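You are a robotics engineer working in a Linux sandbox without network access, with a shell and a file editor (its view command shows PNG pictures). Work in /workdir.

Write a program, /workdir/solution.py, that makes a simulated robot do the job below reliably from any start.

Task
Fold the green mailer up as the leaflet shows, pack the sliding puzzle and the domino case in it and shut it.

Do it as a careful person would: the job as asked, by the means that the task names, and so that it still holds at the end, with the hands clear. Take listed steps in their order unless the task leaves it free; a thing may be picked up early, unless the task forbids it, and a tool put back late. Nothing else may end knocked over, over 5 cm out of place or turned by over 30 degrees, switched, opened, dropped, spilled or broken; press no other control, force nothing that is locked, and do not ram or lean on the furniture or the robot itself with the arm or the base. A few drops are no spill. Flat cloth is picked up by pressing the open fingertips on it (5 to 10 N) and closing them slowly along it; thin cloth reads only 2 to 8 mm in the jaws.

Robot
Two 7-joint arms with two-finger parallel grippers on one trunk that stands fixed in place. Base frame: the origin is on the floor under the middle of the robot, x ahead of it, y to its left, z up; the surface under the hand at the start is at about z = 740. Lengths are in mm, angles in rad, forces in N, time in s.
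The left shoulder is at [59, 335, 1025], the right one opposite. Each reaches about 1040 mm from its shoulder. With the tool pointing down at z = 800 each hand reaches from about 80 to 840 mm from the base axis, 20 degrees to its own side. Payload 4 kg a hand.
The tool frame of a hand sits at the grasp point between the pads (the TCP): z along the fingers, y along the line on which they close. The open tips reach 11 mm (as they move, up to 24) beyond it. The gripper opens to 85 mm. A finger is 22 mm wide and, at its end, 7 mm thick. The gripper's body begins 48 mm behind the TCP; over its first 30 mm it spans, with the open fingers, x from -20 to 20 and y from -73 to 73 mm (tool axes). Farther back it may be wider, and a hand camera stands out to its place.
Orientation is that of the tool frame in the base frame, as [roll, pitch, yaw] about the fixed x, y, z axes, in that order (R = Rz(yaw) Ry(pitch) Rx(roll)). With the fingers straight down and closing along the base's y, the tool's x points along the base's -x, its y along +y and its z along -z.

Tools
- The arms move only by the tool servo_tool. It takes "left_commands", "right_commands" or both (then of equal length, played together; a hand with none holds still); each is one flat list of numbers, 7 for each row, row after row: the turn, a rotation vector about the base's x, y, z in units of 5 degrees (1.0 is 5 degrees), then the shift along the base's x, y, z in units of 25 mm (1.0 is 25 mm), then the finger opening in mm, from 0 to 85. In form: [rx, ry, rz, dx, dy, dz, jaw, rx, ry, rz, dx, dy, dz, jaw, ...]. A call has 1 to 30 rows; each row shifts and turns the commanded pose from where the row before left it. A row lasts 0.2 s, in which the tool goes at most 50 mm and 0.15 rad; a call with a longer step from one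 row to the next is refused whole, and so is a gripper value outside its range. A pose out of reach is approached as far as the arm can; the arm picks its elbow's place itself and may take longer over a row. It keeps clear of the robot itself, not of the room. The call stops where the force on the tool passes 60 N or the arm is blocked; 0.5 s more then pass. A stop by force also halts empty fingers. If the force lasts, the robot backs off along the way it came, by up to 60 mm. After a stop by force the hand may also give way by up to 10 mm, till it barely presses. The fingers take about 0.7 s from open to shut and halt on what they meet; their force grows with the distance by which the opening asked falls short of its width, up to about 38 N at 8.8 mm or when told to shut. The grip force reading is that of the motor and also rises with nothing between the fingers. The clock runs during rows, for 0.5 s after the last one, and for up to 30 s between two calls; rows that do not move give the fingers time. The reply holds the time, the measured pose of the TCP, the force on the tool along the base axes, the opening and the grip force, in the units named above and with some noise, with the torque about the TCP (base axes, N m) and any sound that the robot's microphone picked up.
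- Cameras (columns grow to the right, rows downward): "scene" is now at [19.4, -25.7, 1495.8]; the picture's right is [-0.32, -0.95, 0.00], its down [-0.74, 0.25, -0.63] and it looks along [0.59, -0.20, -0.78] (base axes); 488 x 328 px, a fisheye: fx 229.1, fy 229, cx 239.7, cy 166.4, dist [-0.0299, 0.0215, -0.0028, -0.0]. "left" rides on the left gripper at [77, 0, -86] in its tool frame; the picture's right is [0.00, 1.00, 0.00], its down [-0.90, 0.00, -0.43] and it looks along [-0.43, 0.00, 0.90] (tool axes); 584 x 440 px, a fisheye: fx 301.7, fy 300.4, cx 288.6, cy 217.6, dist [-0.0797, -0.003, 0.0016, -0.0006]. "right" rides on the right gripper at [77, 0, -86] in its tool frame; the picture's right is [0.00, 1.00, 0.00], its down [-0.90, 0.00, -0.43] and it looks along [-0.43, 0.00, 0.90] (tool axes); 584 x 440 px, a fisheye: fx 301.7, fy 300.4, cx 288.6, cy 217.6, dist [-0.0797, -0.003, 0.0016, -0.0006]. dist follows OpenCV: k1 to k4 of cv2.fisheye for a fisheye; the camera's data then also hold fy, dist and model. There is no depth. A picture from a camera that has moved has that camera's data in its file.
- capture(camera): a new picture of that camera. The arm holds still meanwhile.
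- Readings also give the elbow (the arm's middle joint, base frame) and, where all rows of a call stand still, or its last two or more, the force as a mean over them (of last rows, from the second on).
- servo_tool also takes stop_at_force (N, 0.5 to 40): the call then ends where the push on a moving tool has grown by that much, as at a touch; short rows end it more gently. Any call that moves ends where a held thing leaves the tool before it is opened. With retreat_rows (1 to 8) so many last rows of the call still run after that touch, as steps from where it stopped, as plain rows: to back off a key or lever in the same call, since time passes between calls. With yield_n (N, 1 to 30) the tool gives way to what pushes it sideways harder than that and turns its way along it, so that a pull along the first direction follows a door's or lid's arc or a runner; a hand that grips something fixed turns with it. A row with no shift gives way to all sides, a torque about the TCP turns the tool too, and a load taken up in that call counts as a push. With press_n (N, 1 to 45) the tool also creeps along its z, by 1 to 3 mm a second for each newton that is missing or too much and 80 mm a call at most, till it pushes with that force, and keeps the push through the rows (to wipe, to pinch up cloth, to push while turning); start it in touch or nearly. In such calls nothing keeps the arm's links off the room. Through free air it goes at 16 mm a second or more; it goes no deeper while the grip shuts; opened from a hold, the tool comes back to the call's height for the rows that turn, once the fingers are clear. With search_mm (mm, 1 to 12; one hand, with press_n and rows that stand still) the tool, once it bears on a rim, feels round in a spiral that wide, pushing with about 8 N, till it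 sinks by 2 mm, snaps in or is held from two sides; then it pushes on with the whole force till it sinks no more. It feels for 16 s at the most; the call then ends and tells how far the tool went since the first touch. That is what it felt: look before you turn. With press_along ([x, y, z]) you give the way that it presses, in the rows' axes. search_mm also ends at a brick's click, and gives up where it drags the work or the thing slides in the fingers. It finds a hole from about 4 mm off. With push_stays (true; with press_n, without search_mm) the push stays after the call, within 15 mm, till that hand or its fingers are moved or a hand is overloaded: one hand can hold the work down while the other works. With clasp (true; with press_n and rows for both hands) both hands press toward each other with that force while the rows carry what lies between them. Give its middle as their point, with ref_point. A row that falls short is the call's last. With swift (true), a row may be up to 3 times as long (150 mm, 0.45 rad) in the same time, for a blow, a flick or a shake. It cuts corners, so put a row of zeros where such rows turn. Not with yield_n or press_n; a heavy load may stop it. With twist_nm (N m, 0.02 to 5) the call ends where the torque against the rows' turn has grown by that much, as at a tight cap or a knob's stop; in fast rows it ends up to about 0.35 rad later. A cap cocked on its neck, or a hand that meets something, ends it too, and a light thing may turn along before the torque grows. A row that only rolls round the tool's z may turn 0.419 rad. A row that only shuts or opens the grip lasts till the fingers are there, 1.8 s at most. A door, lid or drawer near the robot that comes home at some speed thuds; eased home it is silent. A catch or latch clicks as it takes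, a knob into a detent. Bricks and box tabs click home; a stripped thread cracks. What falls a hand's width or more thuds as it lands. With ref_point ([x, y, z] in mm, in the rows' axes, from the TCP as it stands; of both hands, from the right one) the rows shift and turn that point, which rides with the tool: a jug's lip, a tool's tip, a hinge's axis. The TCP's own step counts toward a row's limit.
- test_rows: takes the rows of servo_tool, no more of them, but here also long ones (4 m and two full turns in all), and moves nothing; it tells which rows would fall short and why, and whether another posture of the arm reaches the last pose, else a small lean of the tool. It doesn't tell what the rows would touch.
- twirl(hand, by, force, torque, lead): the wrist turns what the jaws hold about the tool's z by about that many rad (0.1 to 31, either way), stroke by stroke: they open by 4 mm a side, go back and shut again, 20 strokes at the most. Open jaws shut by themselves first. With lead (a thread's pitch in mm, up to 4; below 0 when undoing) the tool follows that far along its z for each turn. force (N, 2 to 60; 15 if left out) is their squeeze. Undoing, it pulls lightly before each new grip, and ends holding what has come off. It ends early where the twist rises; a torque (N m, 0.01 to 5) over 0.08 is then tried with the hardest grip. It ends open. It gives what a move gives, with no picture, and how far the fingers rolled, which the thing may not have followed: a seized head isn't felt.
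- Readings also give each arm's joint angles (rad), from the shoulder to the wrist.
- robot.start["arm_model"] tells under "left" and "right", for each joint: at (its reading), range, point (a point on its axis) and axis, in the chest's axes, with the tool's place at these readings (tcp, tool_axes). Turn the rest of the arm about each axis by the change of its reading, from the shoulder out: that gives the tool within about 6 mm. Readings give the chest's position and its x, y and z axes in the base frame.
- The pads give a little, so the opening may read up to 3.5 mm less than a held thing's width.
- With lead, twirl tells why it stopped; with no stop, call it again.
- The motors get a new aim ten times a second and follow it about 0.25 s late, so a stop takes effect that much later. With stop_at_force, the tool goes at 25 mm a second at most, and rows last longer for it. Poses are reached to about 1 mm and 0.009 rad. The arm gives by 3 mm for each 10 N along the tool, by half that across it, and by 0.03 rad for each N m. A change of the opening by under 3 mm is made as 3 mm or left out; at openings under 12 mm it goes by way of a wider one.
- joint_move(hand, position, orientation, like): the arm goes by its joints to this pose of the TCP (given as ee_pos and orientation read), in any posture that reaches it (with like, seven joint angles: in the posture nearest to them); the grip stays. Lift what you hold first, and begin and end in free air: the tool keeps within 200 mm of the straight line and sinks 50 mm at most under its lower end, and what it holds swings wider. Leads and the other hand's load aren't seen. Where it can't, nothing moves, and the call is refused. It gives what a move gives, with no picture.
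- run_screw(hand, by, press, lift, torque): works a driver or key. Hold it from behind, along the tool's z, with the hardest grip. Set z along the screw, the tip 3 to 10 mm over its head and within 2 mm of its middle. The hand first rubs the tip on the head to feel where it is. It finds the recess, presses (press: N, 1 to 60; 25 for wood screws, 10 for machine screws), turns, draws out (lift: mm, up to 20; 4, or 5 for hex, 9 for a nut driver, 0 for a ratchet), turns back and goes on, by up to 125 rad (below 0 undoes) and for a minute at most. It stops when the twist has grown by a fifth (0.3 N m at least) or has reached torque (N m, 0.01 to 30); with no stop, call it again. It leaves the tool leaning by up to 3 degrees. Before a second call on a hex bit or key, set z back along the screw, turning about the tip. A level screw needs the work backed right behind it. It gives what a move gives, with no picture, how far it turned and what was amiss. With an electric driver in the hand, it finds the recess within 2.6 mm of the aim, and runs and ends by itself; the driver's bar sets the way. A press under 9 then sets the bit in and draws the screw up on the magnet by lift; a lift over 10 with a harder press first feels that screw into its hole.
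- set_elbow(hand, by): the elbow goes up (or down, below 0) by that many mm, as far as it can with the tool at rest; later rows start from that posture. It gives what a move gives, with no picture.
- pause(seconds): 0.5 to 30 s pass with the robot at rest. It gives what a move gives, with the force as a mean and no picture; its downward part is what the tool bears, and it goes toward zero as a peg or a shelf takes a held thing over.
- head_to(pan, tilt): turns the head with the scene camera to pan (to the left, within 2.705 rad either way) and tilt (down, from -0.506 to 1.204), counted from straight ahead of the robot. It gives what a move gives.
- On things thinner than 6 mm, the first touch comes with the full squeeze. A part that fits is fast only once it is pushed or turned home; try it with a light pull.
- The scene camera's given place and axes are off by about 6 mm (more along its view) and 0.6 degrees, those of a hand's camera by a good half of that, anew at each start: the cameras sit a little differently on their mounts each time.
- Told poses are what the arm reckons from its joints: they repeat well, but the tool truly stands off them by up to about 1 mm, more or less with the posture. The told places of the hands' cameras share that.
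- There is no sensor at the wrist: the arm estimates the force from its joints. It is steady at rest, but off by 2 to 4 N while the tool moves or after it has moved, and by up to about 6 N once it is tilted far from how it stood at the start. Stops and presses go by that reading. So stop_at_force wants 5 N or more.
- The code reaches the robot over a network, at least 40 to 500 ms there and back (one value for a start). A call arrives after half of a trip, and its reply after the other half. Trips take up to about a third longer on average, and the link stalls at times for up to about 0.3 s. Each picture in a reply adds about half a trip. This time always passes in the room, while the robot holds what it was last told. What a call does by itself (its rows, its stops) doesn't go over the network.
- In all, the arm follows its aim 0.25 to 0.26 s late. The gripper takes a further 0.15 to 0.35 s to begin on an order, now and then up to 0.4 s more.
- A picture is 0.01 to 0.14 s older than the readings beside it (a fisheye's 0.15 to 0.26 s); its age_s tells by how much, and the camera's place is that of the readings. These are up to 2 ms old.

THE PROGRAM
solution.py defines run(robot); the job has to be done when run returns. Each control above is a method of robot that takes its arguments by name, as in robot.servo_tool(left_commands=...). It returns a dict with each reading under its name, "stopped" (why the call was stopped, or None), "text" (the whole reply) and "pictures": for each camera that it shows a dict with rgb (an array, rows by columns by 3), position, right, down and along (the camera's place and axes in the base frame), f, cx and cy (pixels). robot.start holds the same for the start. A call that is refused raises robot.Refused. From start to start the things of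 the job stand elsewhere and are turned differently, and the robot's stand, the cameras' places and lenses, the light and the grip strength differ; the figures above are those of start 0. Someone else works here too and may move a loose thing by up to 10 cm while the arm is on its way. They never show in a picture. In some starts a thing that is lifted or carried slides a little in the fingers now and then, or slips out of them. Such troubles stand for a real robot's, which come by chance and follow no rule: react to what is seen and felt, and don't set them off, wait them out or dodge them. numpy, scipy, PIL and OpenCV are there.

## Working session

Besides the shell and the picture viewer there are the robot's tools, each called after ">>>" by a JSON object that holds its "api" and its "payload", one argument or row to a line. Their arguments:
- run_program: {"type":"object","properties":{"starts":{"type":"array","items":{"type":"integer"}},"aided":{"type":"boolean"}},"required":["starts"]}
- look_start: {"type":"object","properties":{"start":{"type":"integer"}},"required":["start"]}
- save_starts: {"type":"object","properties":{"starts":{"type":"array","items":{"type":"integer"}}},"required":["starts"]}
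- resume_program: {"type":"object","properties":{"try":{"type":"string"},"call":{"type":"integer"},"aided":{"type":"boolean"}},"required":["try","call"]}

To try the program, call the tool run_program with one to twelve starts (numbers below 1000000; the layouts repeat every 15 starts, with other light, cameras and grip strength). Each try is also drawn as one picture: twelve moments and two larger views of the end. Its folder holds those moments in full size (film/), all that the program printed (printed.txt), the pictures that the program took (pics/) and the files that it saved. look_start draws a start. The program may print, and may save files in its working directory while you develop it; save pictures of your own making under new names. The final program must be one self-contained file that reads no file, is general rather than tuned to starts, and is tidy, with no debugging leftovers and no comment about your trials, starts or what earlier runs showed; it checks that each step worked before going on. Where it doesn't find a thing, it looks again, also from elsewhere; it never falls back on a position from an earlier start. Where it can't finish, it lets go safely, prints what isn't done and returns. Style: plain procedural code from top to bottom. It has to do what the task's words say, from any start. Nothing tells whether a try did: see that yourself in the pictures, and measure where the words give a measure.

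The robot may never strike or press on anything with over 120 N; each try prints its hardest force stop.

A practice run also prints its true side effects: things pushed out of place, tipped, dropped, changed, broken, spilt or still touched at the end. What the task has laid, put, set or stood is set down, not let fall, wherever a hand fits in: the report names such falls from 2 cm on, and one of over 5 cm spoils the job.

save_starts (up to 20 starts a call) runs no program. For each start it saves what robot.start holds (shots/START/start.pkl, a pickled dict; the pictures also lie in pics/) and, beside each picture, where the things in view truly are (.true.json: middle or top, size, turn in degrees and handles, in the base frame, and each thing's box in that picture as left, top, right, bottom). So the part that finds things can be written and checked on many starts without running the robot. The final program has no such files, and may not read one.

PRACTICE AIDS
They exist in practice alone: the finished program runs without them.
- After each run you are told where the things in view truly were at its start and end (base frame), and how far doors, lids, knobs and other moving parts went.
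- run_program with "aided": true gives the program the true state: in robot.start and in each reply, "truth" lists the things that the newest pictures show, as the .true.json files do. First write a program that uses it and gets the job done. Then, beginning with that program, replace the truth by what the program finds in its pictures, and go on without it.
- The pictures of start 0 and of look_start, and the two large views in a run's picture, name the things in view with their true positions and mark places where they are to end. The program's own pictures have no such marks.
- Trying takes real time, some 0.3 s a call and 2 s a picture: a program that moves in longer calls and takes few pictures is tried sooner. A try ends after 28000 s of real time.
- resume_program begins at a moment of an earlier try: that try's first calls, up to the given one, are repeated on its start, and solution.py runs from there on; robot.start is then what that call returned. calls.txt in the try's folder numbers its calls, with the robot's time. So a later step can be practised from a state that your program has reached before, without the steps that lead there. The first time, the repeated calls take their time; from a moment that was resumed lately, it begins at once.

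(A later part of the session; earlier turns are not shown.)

```bash
cd /workdir && cat mk.sh && cat lib2.py
```

```text
#!/bin/bash
# mk.sh "body" [run call]
cat lib2.py st.py > solution.py
R=None
if [ -n "$2" ]; then R=$(python3 -c "
import pickle,glob
d=pickle.load(open(glob.glob('runs/$2*')[0]+'/saved.pkl','rb')); n=$3; print((n,d[n]))"); fi
printf 'EDGE=%s\nRESUME=%s\ndef run(robot):\n    init(robot)\n    %s\n' "${EDGE:-410}" "$R" "$1" >> solution.py
python3 -m py_compile solution.py
import numpy as np, cv2, pickle
from scipy.spatial.transform import Rotation as Rot
np.set_printoptions(precision=1, suppress=True, linewidth=200)
DOWN=np.diag([-1.0,1.0,-1.0]); HANDS=('left','right'); TABLE=740.0
def Rz(a): return Rot.from_euler('z',a,degrees=True).as_matrix()
def sin(a): return np.sin(np.radians(a))
def cos(a): return np.cos(np.radians(a))
class S: pass
class Stuck(Exception): pass
def ext(w): return np.sqrt(57.5**2-(37-(85.4-w)/2)**2)-33.2
def axes(q): return Rot.from_rotvec([-q[5],q[4],0],degrees=True).as_matrix()@Rz(q[3]-180)@DOWN
def tcp(q): return q[:3]-axes(q)[:,2]*ext(q[6])
def measured(h,spin):
    R=Rot.from_euler('xyz',S.r[h+'_orientation']).as_matrix(); w=float(np.clip(S.r[h+'_opening'],0,85))
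    up=-R[:,2]; lean=up[:2]/max(np.hypot(*up[:2]),1e-9)*np.degrees(np.arccos(np.clip(up[2],-1,1)))
    x=Rot.from_rotvec([lean[1],-lean[0],0],degrees=True).apply(R[:,0]); s=np.degrees(np.arctan2(x[1],x[0]))
    return np.r_[np.array(S.r[h+'_ee_pos'])+R[:,2]*ext(w),spin+(s-spin+180)%360-180,lean,w]
def init(robot):
    S.robot=robot; S.r=robot.start; S.log=open('log.txt','w'); S.T={}; S.states=[]; S.n=0
    S.cmd={'left':measured('left',300),'right':measured('right',130)}
    note(S.r); S.saved={}; S.O=np.zeros(3); S.yaw=0
    if RESUME:
        S.n,(cmd,O,S.yaw)=RESUME; S.O=np.array(O); S.cmd={h:np.array(q) for h,q in cmd.items()}
def note(r):
    for t in r.get('truth',[]): S.T[t['name'].replace('green mailer ','')]=t
def frame():
    m=S.T['green mailer']; S.O=np.array(m['centre'][:2]+[TABLE]); S.yaw=m['yaw']
    ax=[np.arctan2(t['axis'][1],t['axis'][0]) for n,t in S.T.items() if n in('back wall','front wall','left outer wall','right outer wall') and t in S.last]
    if ax: S.yaw+=(np.degrees(ax[0])-S.yaw+45)%90-45
def at(u,v,z,cam,laz=0,lean=0,jaw=0):
    return np.r_[S.O+Rz(S.yaw)@[u,v,z],cam+S.yaw,lean*cos(laz+S.yaw),lean*sin(laz+S.yaw),jaw]
def local(p): return Rz(-S.yaw)@(p[:3]-S.O)
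def tip(h): return local(measured(h,0))
def force(h): return Rz(-S.yaw)@np.array(S.r[h+'_ft_force'])
def show(tag='',hs=HANDS):
    print(tag,*[f"| {h[0]} {tip(h)} F {force(h)} op {S.r[h+'_opening']}" for h in hs])
def call(name,**kw):
    r=getattr(S.robot,name)(**kw); S.n+=1; S.log.write(f'== {S.n} {name} {str(kw)[:200]}\n{r["text"]}\n'); S.log.flush()
    if 'left_ee_pos' in r: S.r=r
    if name=='capture': note(r); S.last=r.get('truth',[])
    S.saved[S.n]=({h:q.tolist() for h,q in S.cmd.items()},S.O.tolist(),S.yaw); pickle.dump(S.saved,open('saved.pkl','wb'))
    for l in r['text'].split('\n'):
        if any(k in l for k in ('reach','sound','short','clear','blocked','heard','click')): print('   !',l[:200])
    return r
def ang(tag='',cam='scene'):
    r=call('capture',camera=cam)
    short=lambda n:''.join(w[0] for w in n.split()[2:]) if n.split()[-1] not in('lid',) else 'lid'
    m=S.T['green mailer']
    print(f'[{S.n}]',tag,' '.join(f"{short(t['name'])}={t['now']:.0f}" for t in r['truth'] if 'now' in t and abs(t['now'])>0.5),'| box',local(np.array(m['centre'])),m['yaw'],m['tilt'])
    Q=Rz(-m['yaw']); o=np.array(m['centre'][:2]+[TABLE])
    S.states.append((tag,{n:t['now'] for n,t in S.T.items() if 'now' in t},{h:(Q@(np.array(S.r[h+'_ee_pos'])-o),Q@axes(measured(h,0)),min(85,max(0,S.r[h+'_opening']))) for h in HANDS}))
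    pickle.dump(S.states,open('states.pkl','wb'))
def go(left=None,right=None,step=45,soft=False,**kw):
    ways={h:np.atleast_2d(w) for h,w in (('left',left),('right',right)) if w is not None}
    path={h:[S.cmd[h]] for h in ways}
    for i in range(max(len(w) for w in ways.values())):
        ends={h:(path[h][-1],w[min(i,len(w)-1)]) for h,w in ways.items()}; n=1
        for a,b in ends.values():
            turn=np.radians(abs(b[3]-a[3])+np.linalg.norm(b[4:6]-a[4:6]))
            n=max(n,int(np.ceil(max((np.linalg.norm(b[:3]-a[:3])+24*turn+abs(ext(a[6])-ext(b[6])))/step,turn/0.14))))
        for h,(a,b) in ends.items(): path[h]+=list(np.linspace(a,b,n+1)[1:])
    count=len(path[h])-1
    for i in range(0,count,30):
        rows={}
        for h,p in path.items():
            p=p[i:i+31]
            rows[h+'_commands']=[float(x) for a,b in zip(p,p[1:]) for x in (*Rot.from_matrix(axes(b)@axes(a).T).as_rotvec(degrees=True)/5,*(tcp(b)-tcp(a))/25,b[6])]
            S.cmd[h]=p[-1]
        r=call('servo_tool',**rows,**kw)
        if r['stopped'] or 'as far as the arm can' in r['text']:
            if r['stopped']: print('   !',r['stopped'][:120])
            for h in path: S.cmd[h]=np.r_[measured(h,S.cmd[h][3])[:6],S.cmd[h][6]]
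            if soft or kw.get('stop_at_force'): return False
            if 'held thing left' in str(r['stopped']): return go(**{h:w[-1] for h,w in ways.items()},step=step,**kw)
            for h in path: joints(h)
            raise SystemExit
    return True
def move(h,way,**kw): return go(**{h:way},**kw)
def up(q,dz): return q+[0,0,dz,0,0,0,0]
def back(q,d): return q-np.r_[axes(q)[:,2]*d,0,0,0,0]
def joints(h): print(h,np.round(S.r[h+'_joint angles'],2).tolist())
def _mirror(poly): return [(-u,v) for u,v in poly][::-1]
def _sym(half): return half+_mirror(half)
PANELS={'base':(None,(0,0),(1,0),_sym([(88.2,-54.6),(88.2,54.6)])),
 'front wall':('base',(0,-54.6),(-1,0),_sym([(0,-106),(7,-109),(10,-116.5),(85,-116.5),(85,-54.6)])),
 'back wall':('base',(0,54.6),(1,0),_sym([(85,54.6),(85,118.3)])),
 'lid':('back wall',(0,118.3),(1,0),_sym([(77,118.3),(77,223)])),
 'tuck flap':('lid',(0,223),(1,0),_sym([(71.5,223),(71.5,261),(66,274),(53,280)]))}
for side,s in (('right',1),('left',-1)):
    m=(lambda p:p) if s>0 else _mirror
    for name,parent,u,poly in (
      ('front ear','front wall',85,[(85,-114.5),(112,-113),(135,-99),(135,-60),(132,-57),(85,-57)]),
      ('back ear','back wall',85,[(85,57),(132,57),(135,60),(135,99),(112,113),(85,115)]),
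      ('outer wall','base',88.2,[(88.2,-55.3),(151.4,-55.3),(151.4,55.3),(88.2,55.3)]),
      ('wall top',side+' outer wall',151.4,[(151.4,-52),(158,-52),(158,52),(151.4,52)]),
      ('inner wall',side+' wall top',158,[(158,-52),(220,-48),(220,48),(158,52)]),
      ('lid wing','lid',77,[(77,120),(92,123),(107,133),(120,148),(131,165),(131,198),(77,216)])):
        PANELS[side+' '+name]=(parent,(s*u,0),(0,-s),m(poly))
def placed(name,ang):
    parent,o,ax,_=PANELS[name]
    if parent is None: return np.eye(3),np.array([0,0,1.3])
    R,t=placed(parent,ang); o=np.array([*o,0.]); Q=Rot.from_rotvec(np.radians(ang.get(name,0))*np.array([*ax,0.])).as_matrix()
    return R@Q, t+R@(o-Q@o)
def touch(name,ang,u,v,cam,laz,lean,gap=0):
    """shut fingertips on the outer face of a panel at its flat coordinates u, v"""
    R,t=placed(name,ang); q=at(*(R@[u,v,-1.3-gap]+t),cam,laz,lean); n=-Rz(S.yaw)@R[:,2]; A=axes(q)
    q[:3]+=11*np.clip(n@A[:,0]/0.3,-1,1)*A[:,0]+5*np.clip(n@A[:,1]/0.3,-1,1)*A[:,1]
    return q
```

```bash
cd /workdir && cat st.py && cat off.py
```

```text
def hold(h,q,push=20):
    """q: pose with the tip centre at table level; presses straight down with the given force"""
    R=axes(q); q=up(q,2.6+11*abs(R[2,0])+(5+q[6]/2)*abs(R[2,1]))
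    move(h,up(q,20)); move(h,up(q,5),step=6); f0=np.array(S.r[h+'_ft_force']); move(h,up(q,-4),step=4)
    for i in range(8):
        e=np.array(S.r[h+'_ft_force'])-f0-[0,0,push]
        if e[2]>-2.5 and np.hypot(*e[:2])<3: break
        move(h,S.cmd[h]+np.r_[np.clip(e/[1.5,1.5,1.6],-5,5),0,0,0,0],step=3)
    print('hold',h,i,'f0',f0,'e',e,'cmd-q',S.cmd[h][:3]-q[:3],'tip-q',measured(h,0)[:3]-q[:3]); S.held=q
def unhold(h,dz=120):
    move(h,up(np.r_[measured(h,0)[:3],S.cmd[h][3:]],6),step=5); move(h,up(S.cmd[h],dz))
def keyed(keys,a):
    keys=np.array(keys,float); return [np.interp(a,keys[:,0],k) for k in keys.T[1:]]
def look(cam): call('capture',camera=cam); frame()
def sweep(h,fn,a,b,step=20): move(h,[fn(x) for x in np.linspace(a,b,int(abs(b-a)/12)+2)[1:]],step=step)
def drag(d):
    q=at(0,-10,0,270); move('left',[up(q,150),up(q,30)]); hold('left',q,12); n=np.linalg.norm(d)
    move('left',S.cmd['left']+np.r_[d*(1.12+5/n),0,0,0,0],step=4,soft=True); unhold('left',150)
def swivel(a,pivot):
    s=np.sign(a); C=S.O+Rz(S.yaw)@pivot; q=at(-195,s*71,0,270,180,10)
    q=up(q,1); move('left',[up(q,150),up(q,10)]); move('left',up(q,-1),step=4)
    move('left',[np.r_[C+Rz(b)@(q[:3]-C)-[0,0,1],q[3]+b,q[4:]] for b in np.linspace(0,a+2.3*s,12)],step=8)
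    move('left',up(S.cmd['left'],150))
def place(x,y,yaw,pivot):
    goal=np.array([x,y,TABLE])
    for i in range(8):
        look('left'); print('pose',S.O,round(S.yaw,1))
        if abs(S.yaw-yaw)>4:
            d=goal+Rz(yaw)@pivot-S.O-Rz(S.yaw)@pivot
            if d[1]>30: drag(d*[0,1,0])
            else: swivel(yaw-S.yaw,pivot)
        elif np.linalg.norm(goal-S.O)>5: drag(goal-S.O)
        else: break
def stage_a(): place(EDGE+72,200,-65,[60,55,0])
def stage_b():
    q=at(0,90,0,450,90,17,85); move('left',[up(q,150),up(q,40)]); hold('left',q); look('left')
    R=dict(cam=270,laz=280,lean=50)
    move('right',[at(-35,-150,120,**R),at(-35,-145,-25,**R),at(-35,-110,-25,**R)]); joints('right')
    def arc(a):
        r=np.interp(a,[0,90],[160,145]); return at(np.interp(a,[0,60],[-35,-20]),54.6-r*cos(a)-8*sin(a),r*sin(a)-8*cos(a),**R)
    move('right',[arc(a) for a in np.linspace(0,92,10)],step=20); show('top'); ang('top','left')
    move('right',[arc(a) for a in np.linspace(92,20,8)],step=25)
    move('right',[at(-35,-160,60,**R),at(-35,-160,200,**R)]); ang('free','left')
    unhold('left',150)
def stage_c():
    look('left')
    m=S.T['back wall']; S.O=np.r_[m['pivot'][:2],TABLE]-Rz(S.yaw)@[0,54.6,0]
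    move('left',[at(0,0,150,450,jaw=85),at(0,0,70,450,jaw=85)]); move('left',at(0,0,2,450,jaw=85),step=8)
    move('left',at(0,0,150,450,jaw=85)); ang('flat','left'); frame()
    keys=[(35,120,325,165,78),(45,95,315,160,78),(55,88,305,158,78),(75,56,290,158,72),(90,52,280,158,65),(115,50,260,160,55),(150,50,245,165,45)]
    def push(a):
        r,cam,laz,lean=keyed(keys,a); return touch('back wall',{'back wall':a},-66,54.6+r,cam,laz,lean)
    move('left',[at(-150,60,170,320),at(-150,170,120,320,170,76),at(-150,170,44,320,170,76)]); joints('left')
    q=at(0,-40,0,270,270,54,85); move('right',up(q,100)); hold('right',q); show('hold'); joints('right'); look('left')
    move('left',at(-68,160,44,320,165,76),step=20); show('under'); ang('under','left')
    sweep('left',push,35,156); show('deep'); call('pause',seconds=15); ang('deep'); sweep('left',push,156,70)
    move('left',back(S.cmd['left'],100)); unhold('right',0); move('right',up(back(S.cmd['right'],100),50)); ang('off')
    move('left',[up(S.cmd['left'],100),at(-160,0,170,270)]); move('right',at(230,-50,200,270))
def stage_d():
    look('left')
    q=at(-28,14,0,270,270,4,85); move('left',up(q,120)); hold('left',q,25); show('hold',['left']); look('left')
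    keys=[(-20,-35,54,285,50),(20,-35,48,285,50),(60,-20,45,300,55),(100,12,45,320,55),(170,18,47,330,50)]
    def push(a):
        u,r,laz,lean=keyed(keys,a); return touch('front wall',{'front wall':a},u,-54.6-r,270,laz,lean)
    move('right',[at(60,-160,150,270,300,30),at(-35,-150,100,270,285,50),at(-35,-145,-25,270,285,50),push(-20)]); show('under',['right']); joints('right')
    sweep('right',push,-20,40); show(40); sweep('right',push,40,165); show('deep'); call('pause',seconds=15); ang('deep','right'); sweep('right',push,165,65); ang('free','right')
    move('right',up(back(S.cmd['right'],60),80)); unhold('left',100)
def ear(h,s,w):
    side='right' if s>0 else 'left'; sv=1 if w=='back' else -1; name=f'{side} {w} ear'
    def push(a):
        laz,lean=keyed([(0,0,55),(90,0,55),(170,-28*sv,40)],a)
        return touch(name,{'back wall':83,'front wall':90,name:a},s*121,sv*74,270,laz if s>0 else 180-laz,lean)
    p=push(-25)+np.r_[Rz(S.yaw)@[0,16*sv,0],0,0,0,0]; move(h,[back(p,70),p,push(-25)]); sweep(h,push,-25,164); show(name); call('pause',seconds=3); ang('deep',h); sweep(h,push,164,65)
    move(h,back(S.cmd[h],70)); ang('free',h)
def grip_pose(h,jaw=0,v=-54.6):
    s=1 if h=='right' else -1; return at(s*22,v,30,270-270*s,90-90*s,18,jaw)
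def grab(h):
    q=grip_pose(h,50,-60); move(h,[up(q,170),up(q,60)]); look(h); q=grip_pose(h,50,-60)
    move(h,[up(q,50),q],step=20); move(h,[grip_pose(h,20,-57),grip_pose(h)],step=5); move(h,[grip_pose(h)]*3); show('grab',[h])
def release(h):
    q=S.cmd[h].copy(); q[6]=40; q[2]+=2; move(h,[q]*3); move(h,up(q,170))
def carry(h,x,y,yaw):
    S.O=np.array([x,y,TABLE]); S.yaw=yaw; move(h,grip_pose(h),step=10); ang('carried',h); print(S.T['green mailer']['centre'])
def brace(h,s):
    push=lambda a: touch('back wall',{'back wall':a},s*70,54.6+46,270,90-70*s,58)
    move(h,[back(push(55),70),push(55)]); sweep(h,push,55,100,step=8); show('brace'); call('pause',seconds=3); ang('brace',h)
    sweep(h,push,100,70,step=5); move(h,back(S.cmd[h],70)); ang('braced',h)
def ears(h,s):
    out=90-90*s
    move(h,at(s*190,-60,150,270,out,45)); ear(h,s,'front')
    move(h,[at(s*190,20,90,270,out,55),at(s*190,105,80,270,out,55)]); ear(h,s,'back')
def park(h,cam=270):
    s=1 if h=='right' else -1; q=at(s*300,10,260,cam,jaw=S.cmd[h][6])
    a=S.cmd[h]; move(h,[up(a,max(0,TABLE+150-a[2])),np.r_[q[:3],a[3],a[4:6]/2,a[6]]])
    like=[-0.2,0.55,-0.85,1.45,0.4,1.3,float(np.clip(2.5+s*np.radians(q[3]-180),-3,3))]
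    call('joint_move',hand=h,position=tcp(q).tolist(),orientation=Rot.from_matrix(axes(q)).as_euler('xyz').tolist(),like=like); S.cmd[h]=q; joints(h); print(measured(h,q[3])-q)
def stage_e():
    park('left'); grab('right'); carry('right',EDGE+25,200,-90); ears('left',-1); park('left'); release('right'); park('right')
    grab('left'); ears('right',1); brace('right',1); park('right')
def side_pose(s,u,v,z,laz,lean):
    """shut fingers from the side, camera up; u, v, z is the upper corner of the tips"""
    laz=laz if s>0 else 180-laz; q=at(s*u,v,z,laz+180,laz,lean); q[:3]-=11*axes(q)[:,0]; return q
LIFT=[(240,-42,-10,-28,62),(205,-42,-10,-28,62),(203,-40,20,-24,62),(185,-25,45,-12,65),(155,-10,45,0,65),(128,0,42,0,65),(105,0,48,0,65),(89,0,52,0,62)]
def lift_left():
    h,s='left',-1; W=[side_pose(s,*k) for k in LIFT]
    move(h,[up(W[0],120),W[0]]); move(h,W[1],step=15); show('under',[h]); joints(h)
    move(h,W[2:4],step=12); ang('up',h); move(h,W[4:6],step=15); ang('in',h); move(h,W[6:],step=15); show('deep'); call('pause',seconds=3); ang('deep',h)
    move(h,W[-2:-5:-1]+[side_pose(s,190,0,60,0,65)],step=25); ang('free',h)
def lift_right():
    h,name='right','right outer wall'
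    def push(a):
        r,v,laz,lean=keyed([(15,48,-44,300,50),(40,48,-44,320,56),(70,50,-43,335,56),(90,52,-42,340,55)],a)
        return touch(name,{name:a},88.2+r,v,270,laz,lean)
    q=push(-20); p=q+np.r_[Rz(S.yaw)@[0,-35,0],0,0,0,0]
    move(h,[up(p,120),p,q],step=30); show('under',[h]); joints(h)
    sweep(h,push,-20,40); ang(40,h); sweep(h,push,40,90); show('deep'); call('pause',seconds=3); ang('deep',h)
    move(h,[push(70),at(160,-40,45,270,355,60)],step=20); ang('free',h)
def vee(s,u,z,lean,jaw):
    """u, z: tip of the inner (upper) pad"""
    return at(s*(u+jaw/2*cos(lean)),-4,z-jaw/2*sin(lean),270,90-90*s,lean,jaw)
ROLL=[(185,78,76,20),(150,84,76,32),(122,90,74,46),(94,96,66,58),(66,94,52,62),(48,78,38,62),(42,57,26,56),(44,36,10,46),(54,20,0,35.5),(60,15,0,29.5),(69,18,8,20.7),(76,16.5,5,13.6),(80.3,15,0,9.2)]
def press(h,push,f0,sink=99):
    z0=measured(h,0)[2]
    for i in range(14):
        e=np.array(S.r[h+'_ft_force'])-f0-[0,0,push]
        if e[2]>-2.5 or z0-measured(h,0)[2]>sink: break
        move(h,S.cmd[h]+np.r_[np.clip(e/[1.8,1.8,1.6],-5,5),0,0,0,0],step=3)
    show(f'press {i}',[h])
def relax(h,jaw=None):
    q=np.r_[measured(h,0)[:3],S.cmd[h][3:]]; move(h,q,step=8)
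def roll(h,s):
    W=[vee(s,*k) for k in ROLL]
    move(h,W[0]); move(h,W[1:7],step=10); ang(6,h); move(h,W[7:10],step=8); show('9',[h]); ang(9,h); move(h,W[10],step=4); show('10',[h]); ang(10,h); move(h,W[11:],step=4); show('crimp',[h]); ang('crimp',h)
    f0=np.array(S.r[h+'_ft_force']); q=W[-1].copy(); q[6]=5; move(h,[q]*4); print(S.r[h+'_finger_force'])
    press(h,50,f0,4); ang('slid',h); relax(h)
    q[6]=34; move(h,[q]*4); move(h,up(q,85)); ang('open',h)
    q=at(s*85,-4,68,270); move(h,[up(q,30)]*4); move(h,up(q,3),step=10); f0=np.array(S.r[h+'_ft_force']); move(h,up(q,-5),step=4)
    press(h,32,f0); relax(h); move(h,up(q,100)); ang('free',h)
def stage_f(): lift_right(); roll('right',1)
def stage_g(): park('right',0); release('left'); park('left'); grab('right'); lift_left(); roll('left',-1)
WING=[(120,82,0),(118,52,0),(106,30,14),(88,14,58),(66,11,56),(48,21,39),(37,36,21.5),(33,46.5,10)]
def wing_pose(s,u,v,jaw):
    """u, v: tip of the front pad"""
    out=90-90*s; return at(s*u,v+jaw/2,124,360+(out-180 if s>0 else 0),out,75,jaw)
def wing(h,s):
    W=[wing_pose(s,*k) for k in WING]
    move(h,[up(back(W[0],60),40),W[0]]); move(h,W[1:4],step=12); ang(3,h); move(h,W[4:6],step=10); ang(5,h); move(h,W[6:],step=8); show('deep',[h]); call('pause',seconds=3); ang('deep',h)
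    move(h,wing_pose(s,50,-8,72),step=15); move(h,back(S.cmd[h],110)); ang('free',h)
def tuck_point(lid,t,r):
    R,o=placed('tuck flap',{'back wall':90,'lid':lid,'tuck flap':t}); return (R@[0,223+r,-1.3]+o)[1:]
def lid_pose(v,z,lean,jaw):
    """v, z: tip of the front pad"""
    return at(0,v+jaw/2*cos(lean),z+jaw/2*sin(lean),360,270,lean,jaw)
def lid_way():
    K=[(80,212,0,0),(55,212,0,0)]+[(*tuck_point(l,t,r)+d,lean,jaw) for l,t,r,d,lean,jaw in [(20,3,42,(6,2),0,0),(40,8,42,(5,2),0,0),(60,14,42,(3,0),8,10),(75,20,42,0,20,45),(86,28,42,0,33,70),(78,55,42,0,33,70),(62,82,40,0,33,70),(48,110,33,0,26,62)]]
    for l,t,r,rl in [(50,114,30,42),(60,114,29,42),(72,114,28,42)]:
        a=tuck_point(l,t,r); R,o=placed('lid',{'back wall':90,'lid':l}); b=(R@[0,223-rl,-1.3]+o)[1:]; d=b-a
        K.append((*a,np.degrees(np.arctan2(d[1],d[0])),np.linalg.norm(d)))
    for lean,jaw,p in [(14,68,b),(14,68,(-6,66))]: K.append((p[0]-jaw*cos(lean),p[1]-jaw*sin(lean),lean,jaw))
    return [lid_pose(*k) for k in K]
def top_pose(): q=at(86.5,-4,65.8,180,0,78,60); q[:3]+=11*axes(q)[:,0]; return q
def stage_h():
    carry('right',575,160,-90); park('left',360); wing('left',-1); park('left',540); release('right'); park('right',180)
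    grab('left'); wing('right',1); release('left'); park('left',360)
def stage_i():
    look('right'); q=top_pose(); move('right',[up(back(q,30),40),up(q,5)]); f0=np.array(S.r['right_ft_force']); move('right',up(q,-3),step=3); press('right',14,f0); ang('held','right')
    W=lid_way(); move('left',[at(-150,90,270,360),at(0,85,260,360),W[0]])
    for a,b in ((1,4),(4,7),(7,9),(9,11),(11,13),(13,14),(14,15)):
        move('left',W[a:b],step=10); show(b-1); ang(b-1,'right')
    move('left',up(S.cmd['left'],80)); ang('free','right')
"""offline clearance checks"""
from lib2 import *
import geo
S.O=np.zeros(3); S.yaw=0
_rows=[]
def chk(tag,ang,lim=8,draw=False,**hands):
    H={h:(tcp(q),axes(q),q[6]) for h,q in hands.items()}
    print(tag,geo.clearance(ang,H,lim))
    if draw:
        im=geo.render(ang,H,draw if draw is not True else ((270,0),(0,0),(300,35))); cv2.putText(im,str(tag),(5,15),0,0.5,(0,0,200)); _rows.append(im); cv2.imwrite('v/r.png',np.vstack(_rows))
```

```bash
cd /workdir && ./mk.sh "stage_h(); stage_i()" 038 218 && tail -5 solution.py | cut -c1-400 && ls runs | tail -5
```

```text
EDGE=410
RESUME=(218, ({'left': [435.0, 285.0, 908.0, 180.0, 0.0, 0.0, 0.0], 'right': [384.4, 178.0, 770.0, -90.0, 1.102182119232618e-15, -18.0, 0.0]}, [439.0, 200.0, 740.0], np.float64(-90.0)))
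def run(robot):
    init(robot)
    stage_h(); stage_i()
034_start4
035_start4
036_start4
037_start4
038_start4
```

>>> {"api": "resume_program", "payload": {
  "try": "038_start4",
  "call": 218,
  "aided": true
}}

```text
start 4: the program ran to its end; ended at 603 s after 64 calls; force stops 0; side effects: order box flap is still touched; order box right roll is still touched; picture: runs/039_start4/film.png
truly, at the start (base frame, mm): green mailer middle [556.0, 120.0, 741.0], turned -83.0 degrees; sliding puzzle middle [480.0, -189.0, 754.0], turned -114.0 degrees; green mailer inside top [560.0, 120.0, 743.0], turned -83.0 degrees; domino case middle [573.0, -239.0, 754.0], turned -121.0 degrees; order board middle [529.0, -215.0, 742.0], turned -118.0 degrees; green mailer left outer wall middle [542.0, 239.0, 741.0], turned to -0.0 degrees (shut 90.0, open 0.0); green mailer left front ear middle [459.0, 218.0, 741.0], turned to -0.0 degrees (shut 90.0, open 0.0); green mailer front wall middle [471.0, 109.0, 741.0], turned to 0.0 degrees (shut 90.0, open 0.0); green mailer left wall top middle [537.0, 274.0, 741.0], turned to 0.0 degrees (shut 90.0, open 0.0); green mailer left back ear middle [627.0, 238.0, 741.0], turned to 0.0 degrees (shut 90.0, open 0.0); green mailer left inner wall middle [533.0, 308.0, 741.0], turned to 0.0 degrees (shut 90.0, open 0.0); green mailer back wall middle [642.0, 131.0, 741.0], turned to -0.0 degrees (shut 90.0, open 0.0); green mailer right inner wall middle [580.0, -68.0, 741.0], turned to 0.0 degrees (shut 90.0, open 0.0); green mailer right wall top middle [575.0, -34.0, 741.0], turned to 0.0 degrees (shut 90.0, open 0.0); green mailer right front ear middle [486.0, 1.0, 741.0], turned to -0.0 degrees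 (shut 90.0, open 0.0); green mailer right outer wall middle [571.0, 1.0, 741.0], turned to -0.0 degrees (shut 90.0, open 0.0)
truly, at the end (base frame, mm): green mailer middle [576.0, 159.0, 742.0], turned -90.0 degrees; sliding puzzle middle [480.0, -189.0, 754.0], turned -114.0 degrees; green mailer inside top [580.0, 159.0, 743.0], turned -90.0 degrees; domino case middle [573.0, -239.0, 754.0], turned -121.0 degrees; green mailer right wall top middle [576.0, 73.0, 805.0], turned to 87.8 degrees (shut 90.0, open 0.0); green mailer right lid wing middle [572.0, 85.0, 809.0], turned to 98.9 degrees (shut 90.0, open 0.0); green mailer tuck flap middle [510.0, 159.0, 863.0], turned to 10.2 degrees (shut 90.0, open 0.0); green mailer right outer wall middle [576.0, 70.0, 773.0], turned to 89.6 degrees (shut 90.0, open 0.0); green mailer right inner wall middle [576.0, 77.0, 774.0], turned to 91.5 degrees (shut 90.0, open 0.0); green mailer lid middle [583.0, 159.0, 830.0], turned to 60.8 degrees (shut 90.0, open 0.0); green mailer left lid wing middle [572.0, 232.0, 809.0], turned to 99.4 degrees (shut 90.0, open 0.0); green mailer front wall middle [522.0, 159.0, 773.0], turned to 90.8 degrees (shut 90.0, open 0.0); green mailer back wall middle [630.0, 159.0, 773.0], turned to 90.9 degrees (shut 90.0, open 0.0); green mailer left wall top middle [576.0, 244.0, 804.0], turned to 92.8 degrees (shut 90.0, open 0.0); green mailer left outer wall middle [576.0, 247.0, 773.0], turned to 89.6 degrees (shut 90.0, open 0.0); order board middle [529.0, -215.0, 742.0], turned -118.0 degrees
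truly, parts that move: green mailer left outer wall turns from 90 (shut) to 0 (open) degrees: -0 at the start, -0 to 90.4 on the way, 89.6 at the end; green mailer left front ear turns from 90 (shut) to 0 (open) degrees: -0 at the start, -0 to 94.8 on the way, 89.5 at the end; green mailer front wall turns from 90 (shut) to 0 (open) degrees: 0 at the start, 0 to 91.2 on the way, 90.8 at the end; green mailer left wall top turns from 90 (shut) to 0 (open) degrees: 0 at the start, -0.4 to 98.5 on the way, 92.8 at the end; green mailer left back ear turns from 90 (shut) to 0 (open) degrees: 0 at the start, 0 to 91.1 on the way, 89.5 at the end; green mailer left inner wall turns from 90 (shut) to 0 (open) degrees: 0 at the start, 0 to 109.7 on the way, 86.5 at the end; green mailer back wall turns from 90 (shut) to 0 (open) degrees: -0 at the start, -0 to 91.2 on the way, 90.9 at the end; green mailer right inner wall turns from 90 (shut) to 0 (open) degrees: 0 at the start, 0 to 91.5 on the way, 91.5 at the end
.66, -0.46, 1.05, 0.28, 1.48, 1.04]
[-0.2 -0.3  0.1  0.  -0.1 -0.1  0.1]
grab | l [-22.1 -54.8  29.3] F [-0.3 -2.3  0.1] op 2.7
[247] 3 rlw=48 fw=91 liw=86 lwt=93 rwt=88 low=90 llw=100 lbe=90 row=90 riw=92 lid=13 bw=91 | box [-0. -1.  3.] -91.0 2
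[249] 5 rlw=132 fw=90 rwt=88 liw=86 lwt=93 low=90 riw=92 row=90 lbe=90 bw=91 | box [-4.  1.  2.] -89.0 0
deep | r [ 33.4  50.8 124.3] F [ 6.  -3.2 -0.7] op 9.9
[252] deep rlw=171 fw=90 lid=-1 liw=86 lwt=93 low=90 rwt=88 lbe=90 riw=92 bw=90 row=90 | box [-1.  0.  2.] -90.0 0
[255] free fw=90 liw=86 lwt=93 low=90 lbe=90 rlw=99 bw=90 llw=100 riw=92 rwt=88 row=90 | box [-1.  0.  2.] -90.0 0
left [-0.7, 0.78, -1.05, 1.11, 0.66, 1.57, 1.38]
[ 0.1 -0.5  0.  -0.   0.  -0.   0.1]
press 2 | r [84.2 -3.3 76.7] F [ 5.  -1.7 12.8] op 59.8
[265] held rwt=88 row=90 riw=92 rlw=99 fw=90 bw=90 llw=100 lwt=93 liw=86 lfe=90 | box [0. 0. 2.] -90.0 0
3 | l [ -0.2 -37.9 176.9] F [0.3 1.9 2.2] op 0.0 | r [84.2 -3.3 76.7] F [ 5.1 -1.6 12.6] op 59.8
[268] 3 rwt=88 rlw=99 tf=4 row=90 riw=92 lid=38 fw=90 bw=91 llw=100 lwt=93 liw=86 low=90 | box [0. 0. 1.] -90.0 0
6 | l [ -0.8 -61.7  76.8] F [-1.  -4.3  5.4] op 71.1 | r [84.2 -3.3 76.7] F [ 5.  -1.4 12.4] op 59.8
[270] 6 rwt=88 tf=17 rlw=99 row=90 riw=92 fw=90 lid=88 llw=99 lwt=93 liw=86 low=90 bw=91 | box [0. 0. 1.] -90.0 0
8 | l [ -0.2 -33.5 102.3] F [ 0.7 -0.7 -1.9] op 70.7 | r [84.3 -3.3 76.7] F [ 5.2 -2.  12.7] op 59.8
[272] 8 rwt=88 rlw=99 row=90 riw=92 tf=6 lid=82 fw=91 llw=99 lwt=93 liw=86 bw=91 low=90 | box [0. 0. 1.] -90.0 0
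10 | l [  0.2 -14.  105.5] F [0.5 0.8 2.9] op 43.2 | r [84.3 -3.4 76.7] F [ 5.4 -2.1 12.6] op 59.8
[274] 10 rwt=88 rlw=99 lid=67 row=90 riw=92 tf=5 llw=99 fw=91 lwt=93 bw=91 liw=86 low=90 | box [0. 0. 1.] -90.0 0
12 | l [  0.6 -23.6  78.8] F [ 1.5  1.  -0.1] op 43.2 | r [84.3 -3.3 76.7] F [ 5.7 -2.2 12.9] op 59.8
[276] 12 rwt=88 lid=87 rlw=99 row=90 riw=92 tf=5 fw=91 lwt=93 llw=99 bw=91 liw=86 low=90 | box [0. 0. 1.] -90.0 0
13 | l [  0.2 -37.1  78.2] F [0.8 0.6 1.9] op 68.3 | r [84.3 -3.3 76.7] F [ 5.1 -2.  12.6] op 59.8
[278] 13 rwt=88 rlw=99 tf=5 row=90 lid=87 riw=92 fw=91 llw=99 lwt=93 liw=86 bw=91 low=90 | box [0. 0. 1.] -90.0 0
14 | l [  0.2 -43.2  62.4] F [-0.8 -7.9  9.2] op 70.7 | r [84.4 -3.4 76.7] F [ 5.2 -2.  12.4] op 59.8
[280] 14 rwt=88 tf=25 fw=91 rlw=99 lid=87 row=90 riw=92 llw=99 lwt=93 liw=86 low=90 bw=91 | box [0. 0. 1.] -90.0 0
[282] free rwt=88 rlw=99 tf=10 row=90 riw=92 lid=61 llw=99 fw=91 bw=91 lwt=93 liw=86 low=90 | box [0. 0. 1.] -90.0 0
```

View /workdir/runs/039_start4/film.png

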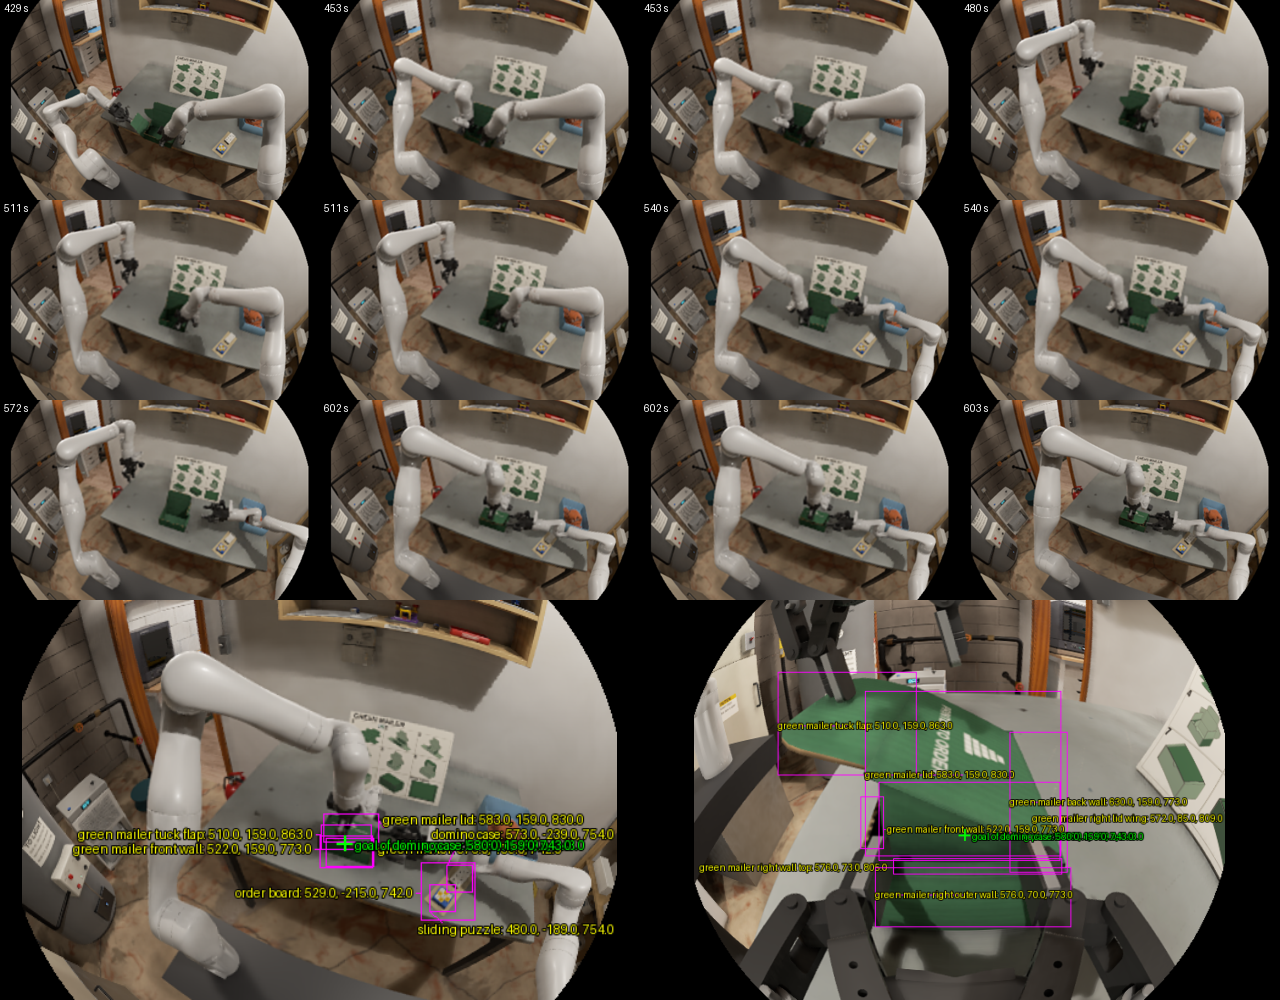

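```bash
cd /workdir && head -30 runs/039_start4/printed.txt; ls runs/039_start4/pics | tail -20; cat runs/039_start4/calls.txt | sed -n 255,285p | cut -c1-150
```

```text
[220] carried fw=90 riw=92 rwt=88 row=90 bw=89 lfe=90 liw=86 lwt=93 low=90 lbe=90 | box [2. 1. 2.] -90.0 0
[576.0, 158.0, 742.0]
left [-0.7, 0.78, -1.05, 1.11, 0.65, 1.58, 1.38]
[ 0.3 -0.3  0.5 -0.1  0.1 -0.   0. ]
[225] 3 llw=73 fw=91 riw=92 rwt=88 lwt=93 row=90 lbe=90 low=90 liw=86 lid=6 bw=91 lfe=90 | box [2. 1. 3.] -90.0 2
[227] 5 llw=132 fw=90 lwt=93 riw=92 rwt=88 row=90 lbe=90 rbe=90 liw=86 low=90 | box [2. 1. 2.] -90.0 0
deep | l [-33.1  51.4 123.3] F [-2.2  0.4 -0.8] op 9.5
[230] deep llw=171 fw=90 riw=92 rwt=88 row=90 lwt=93 lbe=90 liw=86 low=90 bw=90 | box [2. 1. 2.] -90.0 0
[233] free fw=90 riw=92 rwt=88 row=90 llw=100 bw=90 lfe=90 liw=86 lwt=93 lid=1 low=90 lbe=90 | box [2. 1. 2.] -90.0 0
left [-0.58, 0.68, -0.7, 1.13, 0.42, 1.47, -1.61]
[-0.4 -0.2 -0.1 -0.2  0.2 -0.   0.1]
right [0.13, 0.66, -0.46, 1.05, 0.28, 1.48, 1.04]
[-0.2 -0.3  0.1  0.  -0.1 -0.1  0.1]
grab | l [-22.1 -54.8  29.3] F [-0.3 -2.3  0.1] op 2.7
[247] 3 rlw=48 fw=91 liw=86 lwt=93 rwt=88 low=90 llw=100 lbe=90 row=90 riw=92 lid=13 bw=91 | box [-0. -1.  3.] -91.0 2
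[249] 5 rlw=132 fw=90 rwt=88 liw=86 lwt=93 low=90 riw=92 row=90 lbe=90 bw=91 | box [-4.  1.  2.] -89.0 0
deep | r [ 33.4  50.8 124.3] F [ 6.  -3.2 -0.7] op 9.9
[252] deep rlw=171 fw=90 lid=-1 liw=86 lwt=93 low=90 rwt=88 lbe=90 riw=92 bw=90 row=90 | box [-1.  0.  2.] -90.0 0
[255] free fw=90 liw=86 lwt=93 low=90 lbe=90 rlw=99 bw=90 llw=100 riw=92 rwt=88 row=90 | box [-1.  0.  2.] -90.0 0
left [-0.7, 0.78, -1.05, 1.11, 0.66, 1.57, 1.38]
[ 0.1 -0.5  0.  -0.   0.  -0.   0.1]
press 2 | r [84.2 -3.3 76.7] F [ 5.  -1.7 12.8] op 59.8
[265] held rwt=88 row=90 riw=92 rlw=99 fw=90 bw=90 llw=100 lwt=93 liw=86 lfe=90 | box [0. 0. 2.] -90.0 0
3 | l [ -0.2 -37.9 176.9] F [0.3 1.9 2.2] op 0.0 | r [84.2 -3.3 76.7] F [ 5.1 -1.6 12.6] op 59.8
[268] 3 rwt=88 rlw=99 tf=4 row=90 riw=92 lid=38 fw=90 bw=91 llw=100 lwt=93 liw=86 low=90 | box [0. 0. 1.] -90.0 0
6 | l [ -0.8 -61.7  76.8] F [-1.  -4.3  5.4] op 71.1 | r [84.2 -3.3 76.7] F [ 5.  -1.4 12.4] op 59.8
[270] 6 rwt=88 tf=17 rlw=99 row=90 riw=92 fw=90 lid=88 llw=99 lwt=93 liw=86 low=90 bw=91 | box [0. 0. 1.] -90.0 0
8 | l [ -0.2 -33.5 102.3] F [ 0.7 -0.7 -1.9] op 70.7 | r [84.3 -3.3 76.7] F [ 5.2 -2.  12.7] op 59.8
[272] 8 rwt=88 rlw=99 row=90 riw=92 tf=6 lid=82 fw=91 llw=99 lwt=93 liw=86 bw=91 low=90 | box [0. 0. 1.] -90.0 0
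10 | l [  0.2 -14.  105.5] F [0.5 0.8 2.9] op 43.2 | r [84.3 -3.4 76.7] F [ 5.4 -2.1 12.6] op 59.8
313_right.json
313_right.png
318_right.json
318_right.png
321_right.json
321_right.png
323_right.json
323_right.png
325_right.json
325_right.png
327_right.json
327_right.png
329_right.json
329_right.png
331_right.json
331_right.png
333_right.json
333_right.png
336_right.json
336_right.png
255 556.0 s capture
256 558.2 s servo_tool
257 560.0 s servo_tool
258 562.5 s servo_tool
259 571.9 s joint_move
260 572.2 s capture
261 574.8 s servo_tool
262 576.2 s servo_tool
263 577.4 s servo_tool
264 578.4 s servo_tool
265 578.7 s capture
266 581.7 s servo_tool
267 585.3 s servo_tool
268 585.6 s capture
269 589.8 s servo_tool
270 590.0 s capture
271 591.8 s servo_tool
272 592.1 s capture
273 594.6 s servo_tool
274 594.9 s capture
275 596.8 s servo_tool
276 597.1 s capture
277 598.7 s servo_tool
278 599.0 s capture
279 600.4 s servo_tool
280 600.7 s capture
281 602.2 s servo_tool
282 602.5 s capture
```

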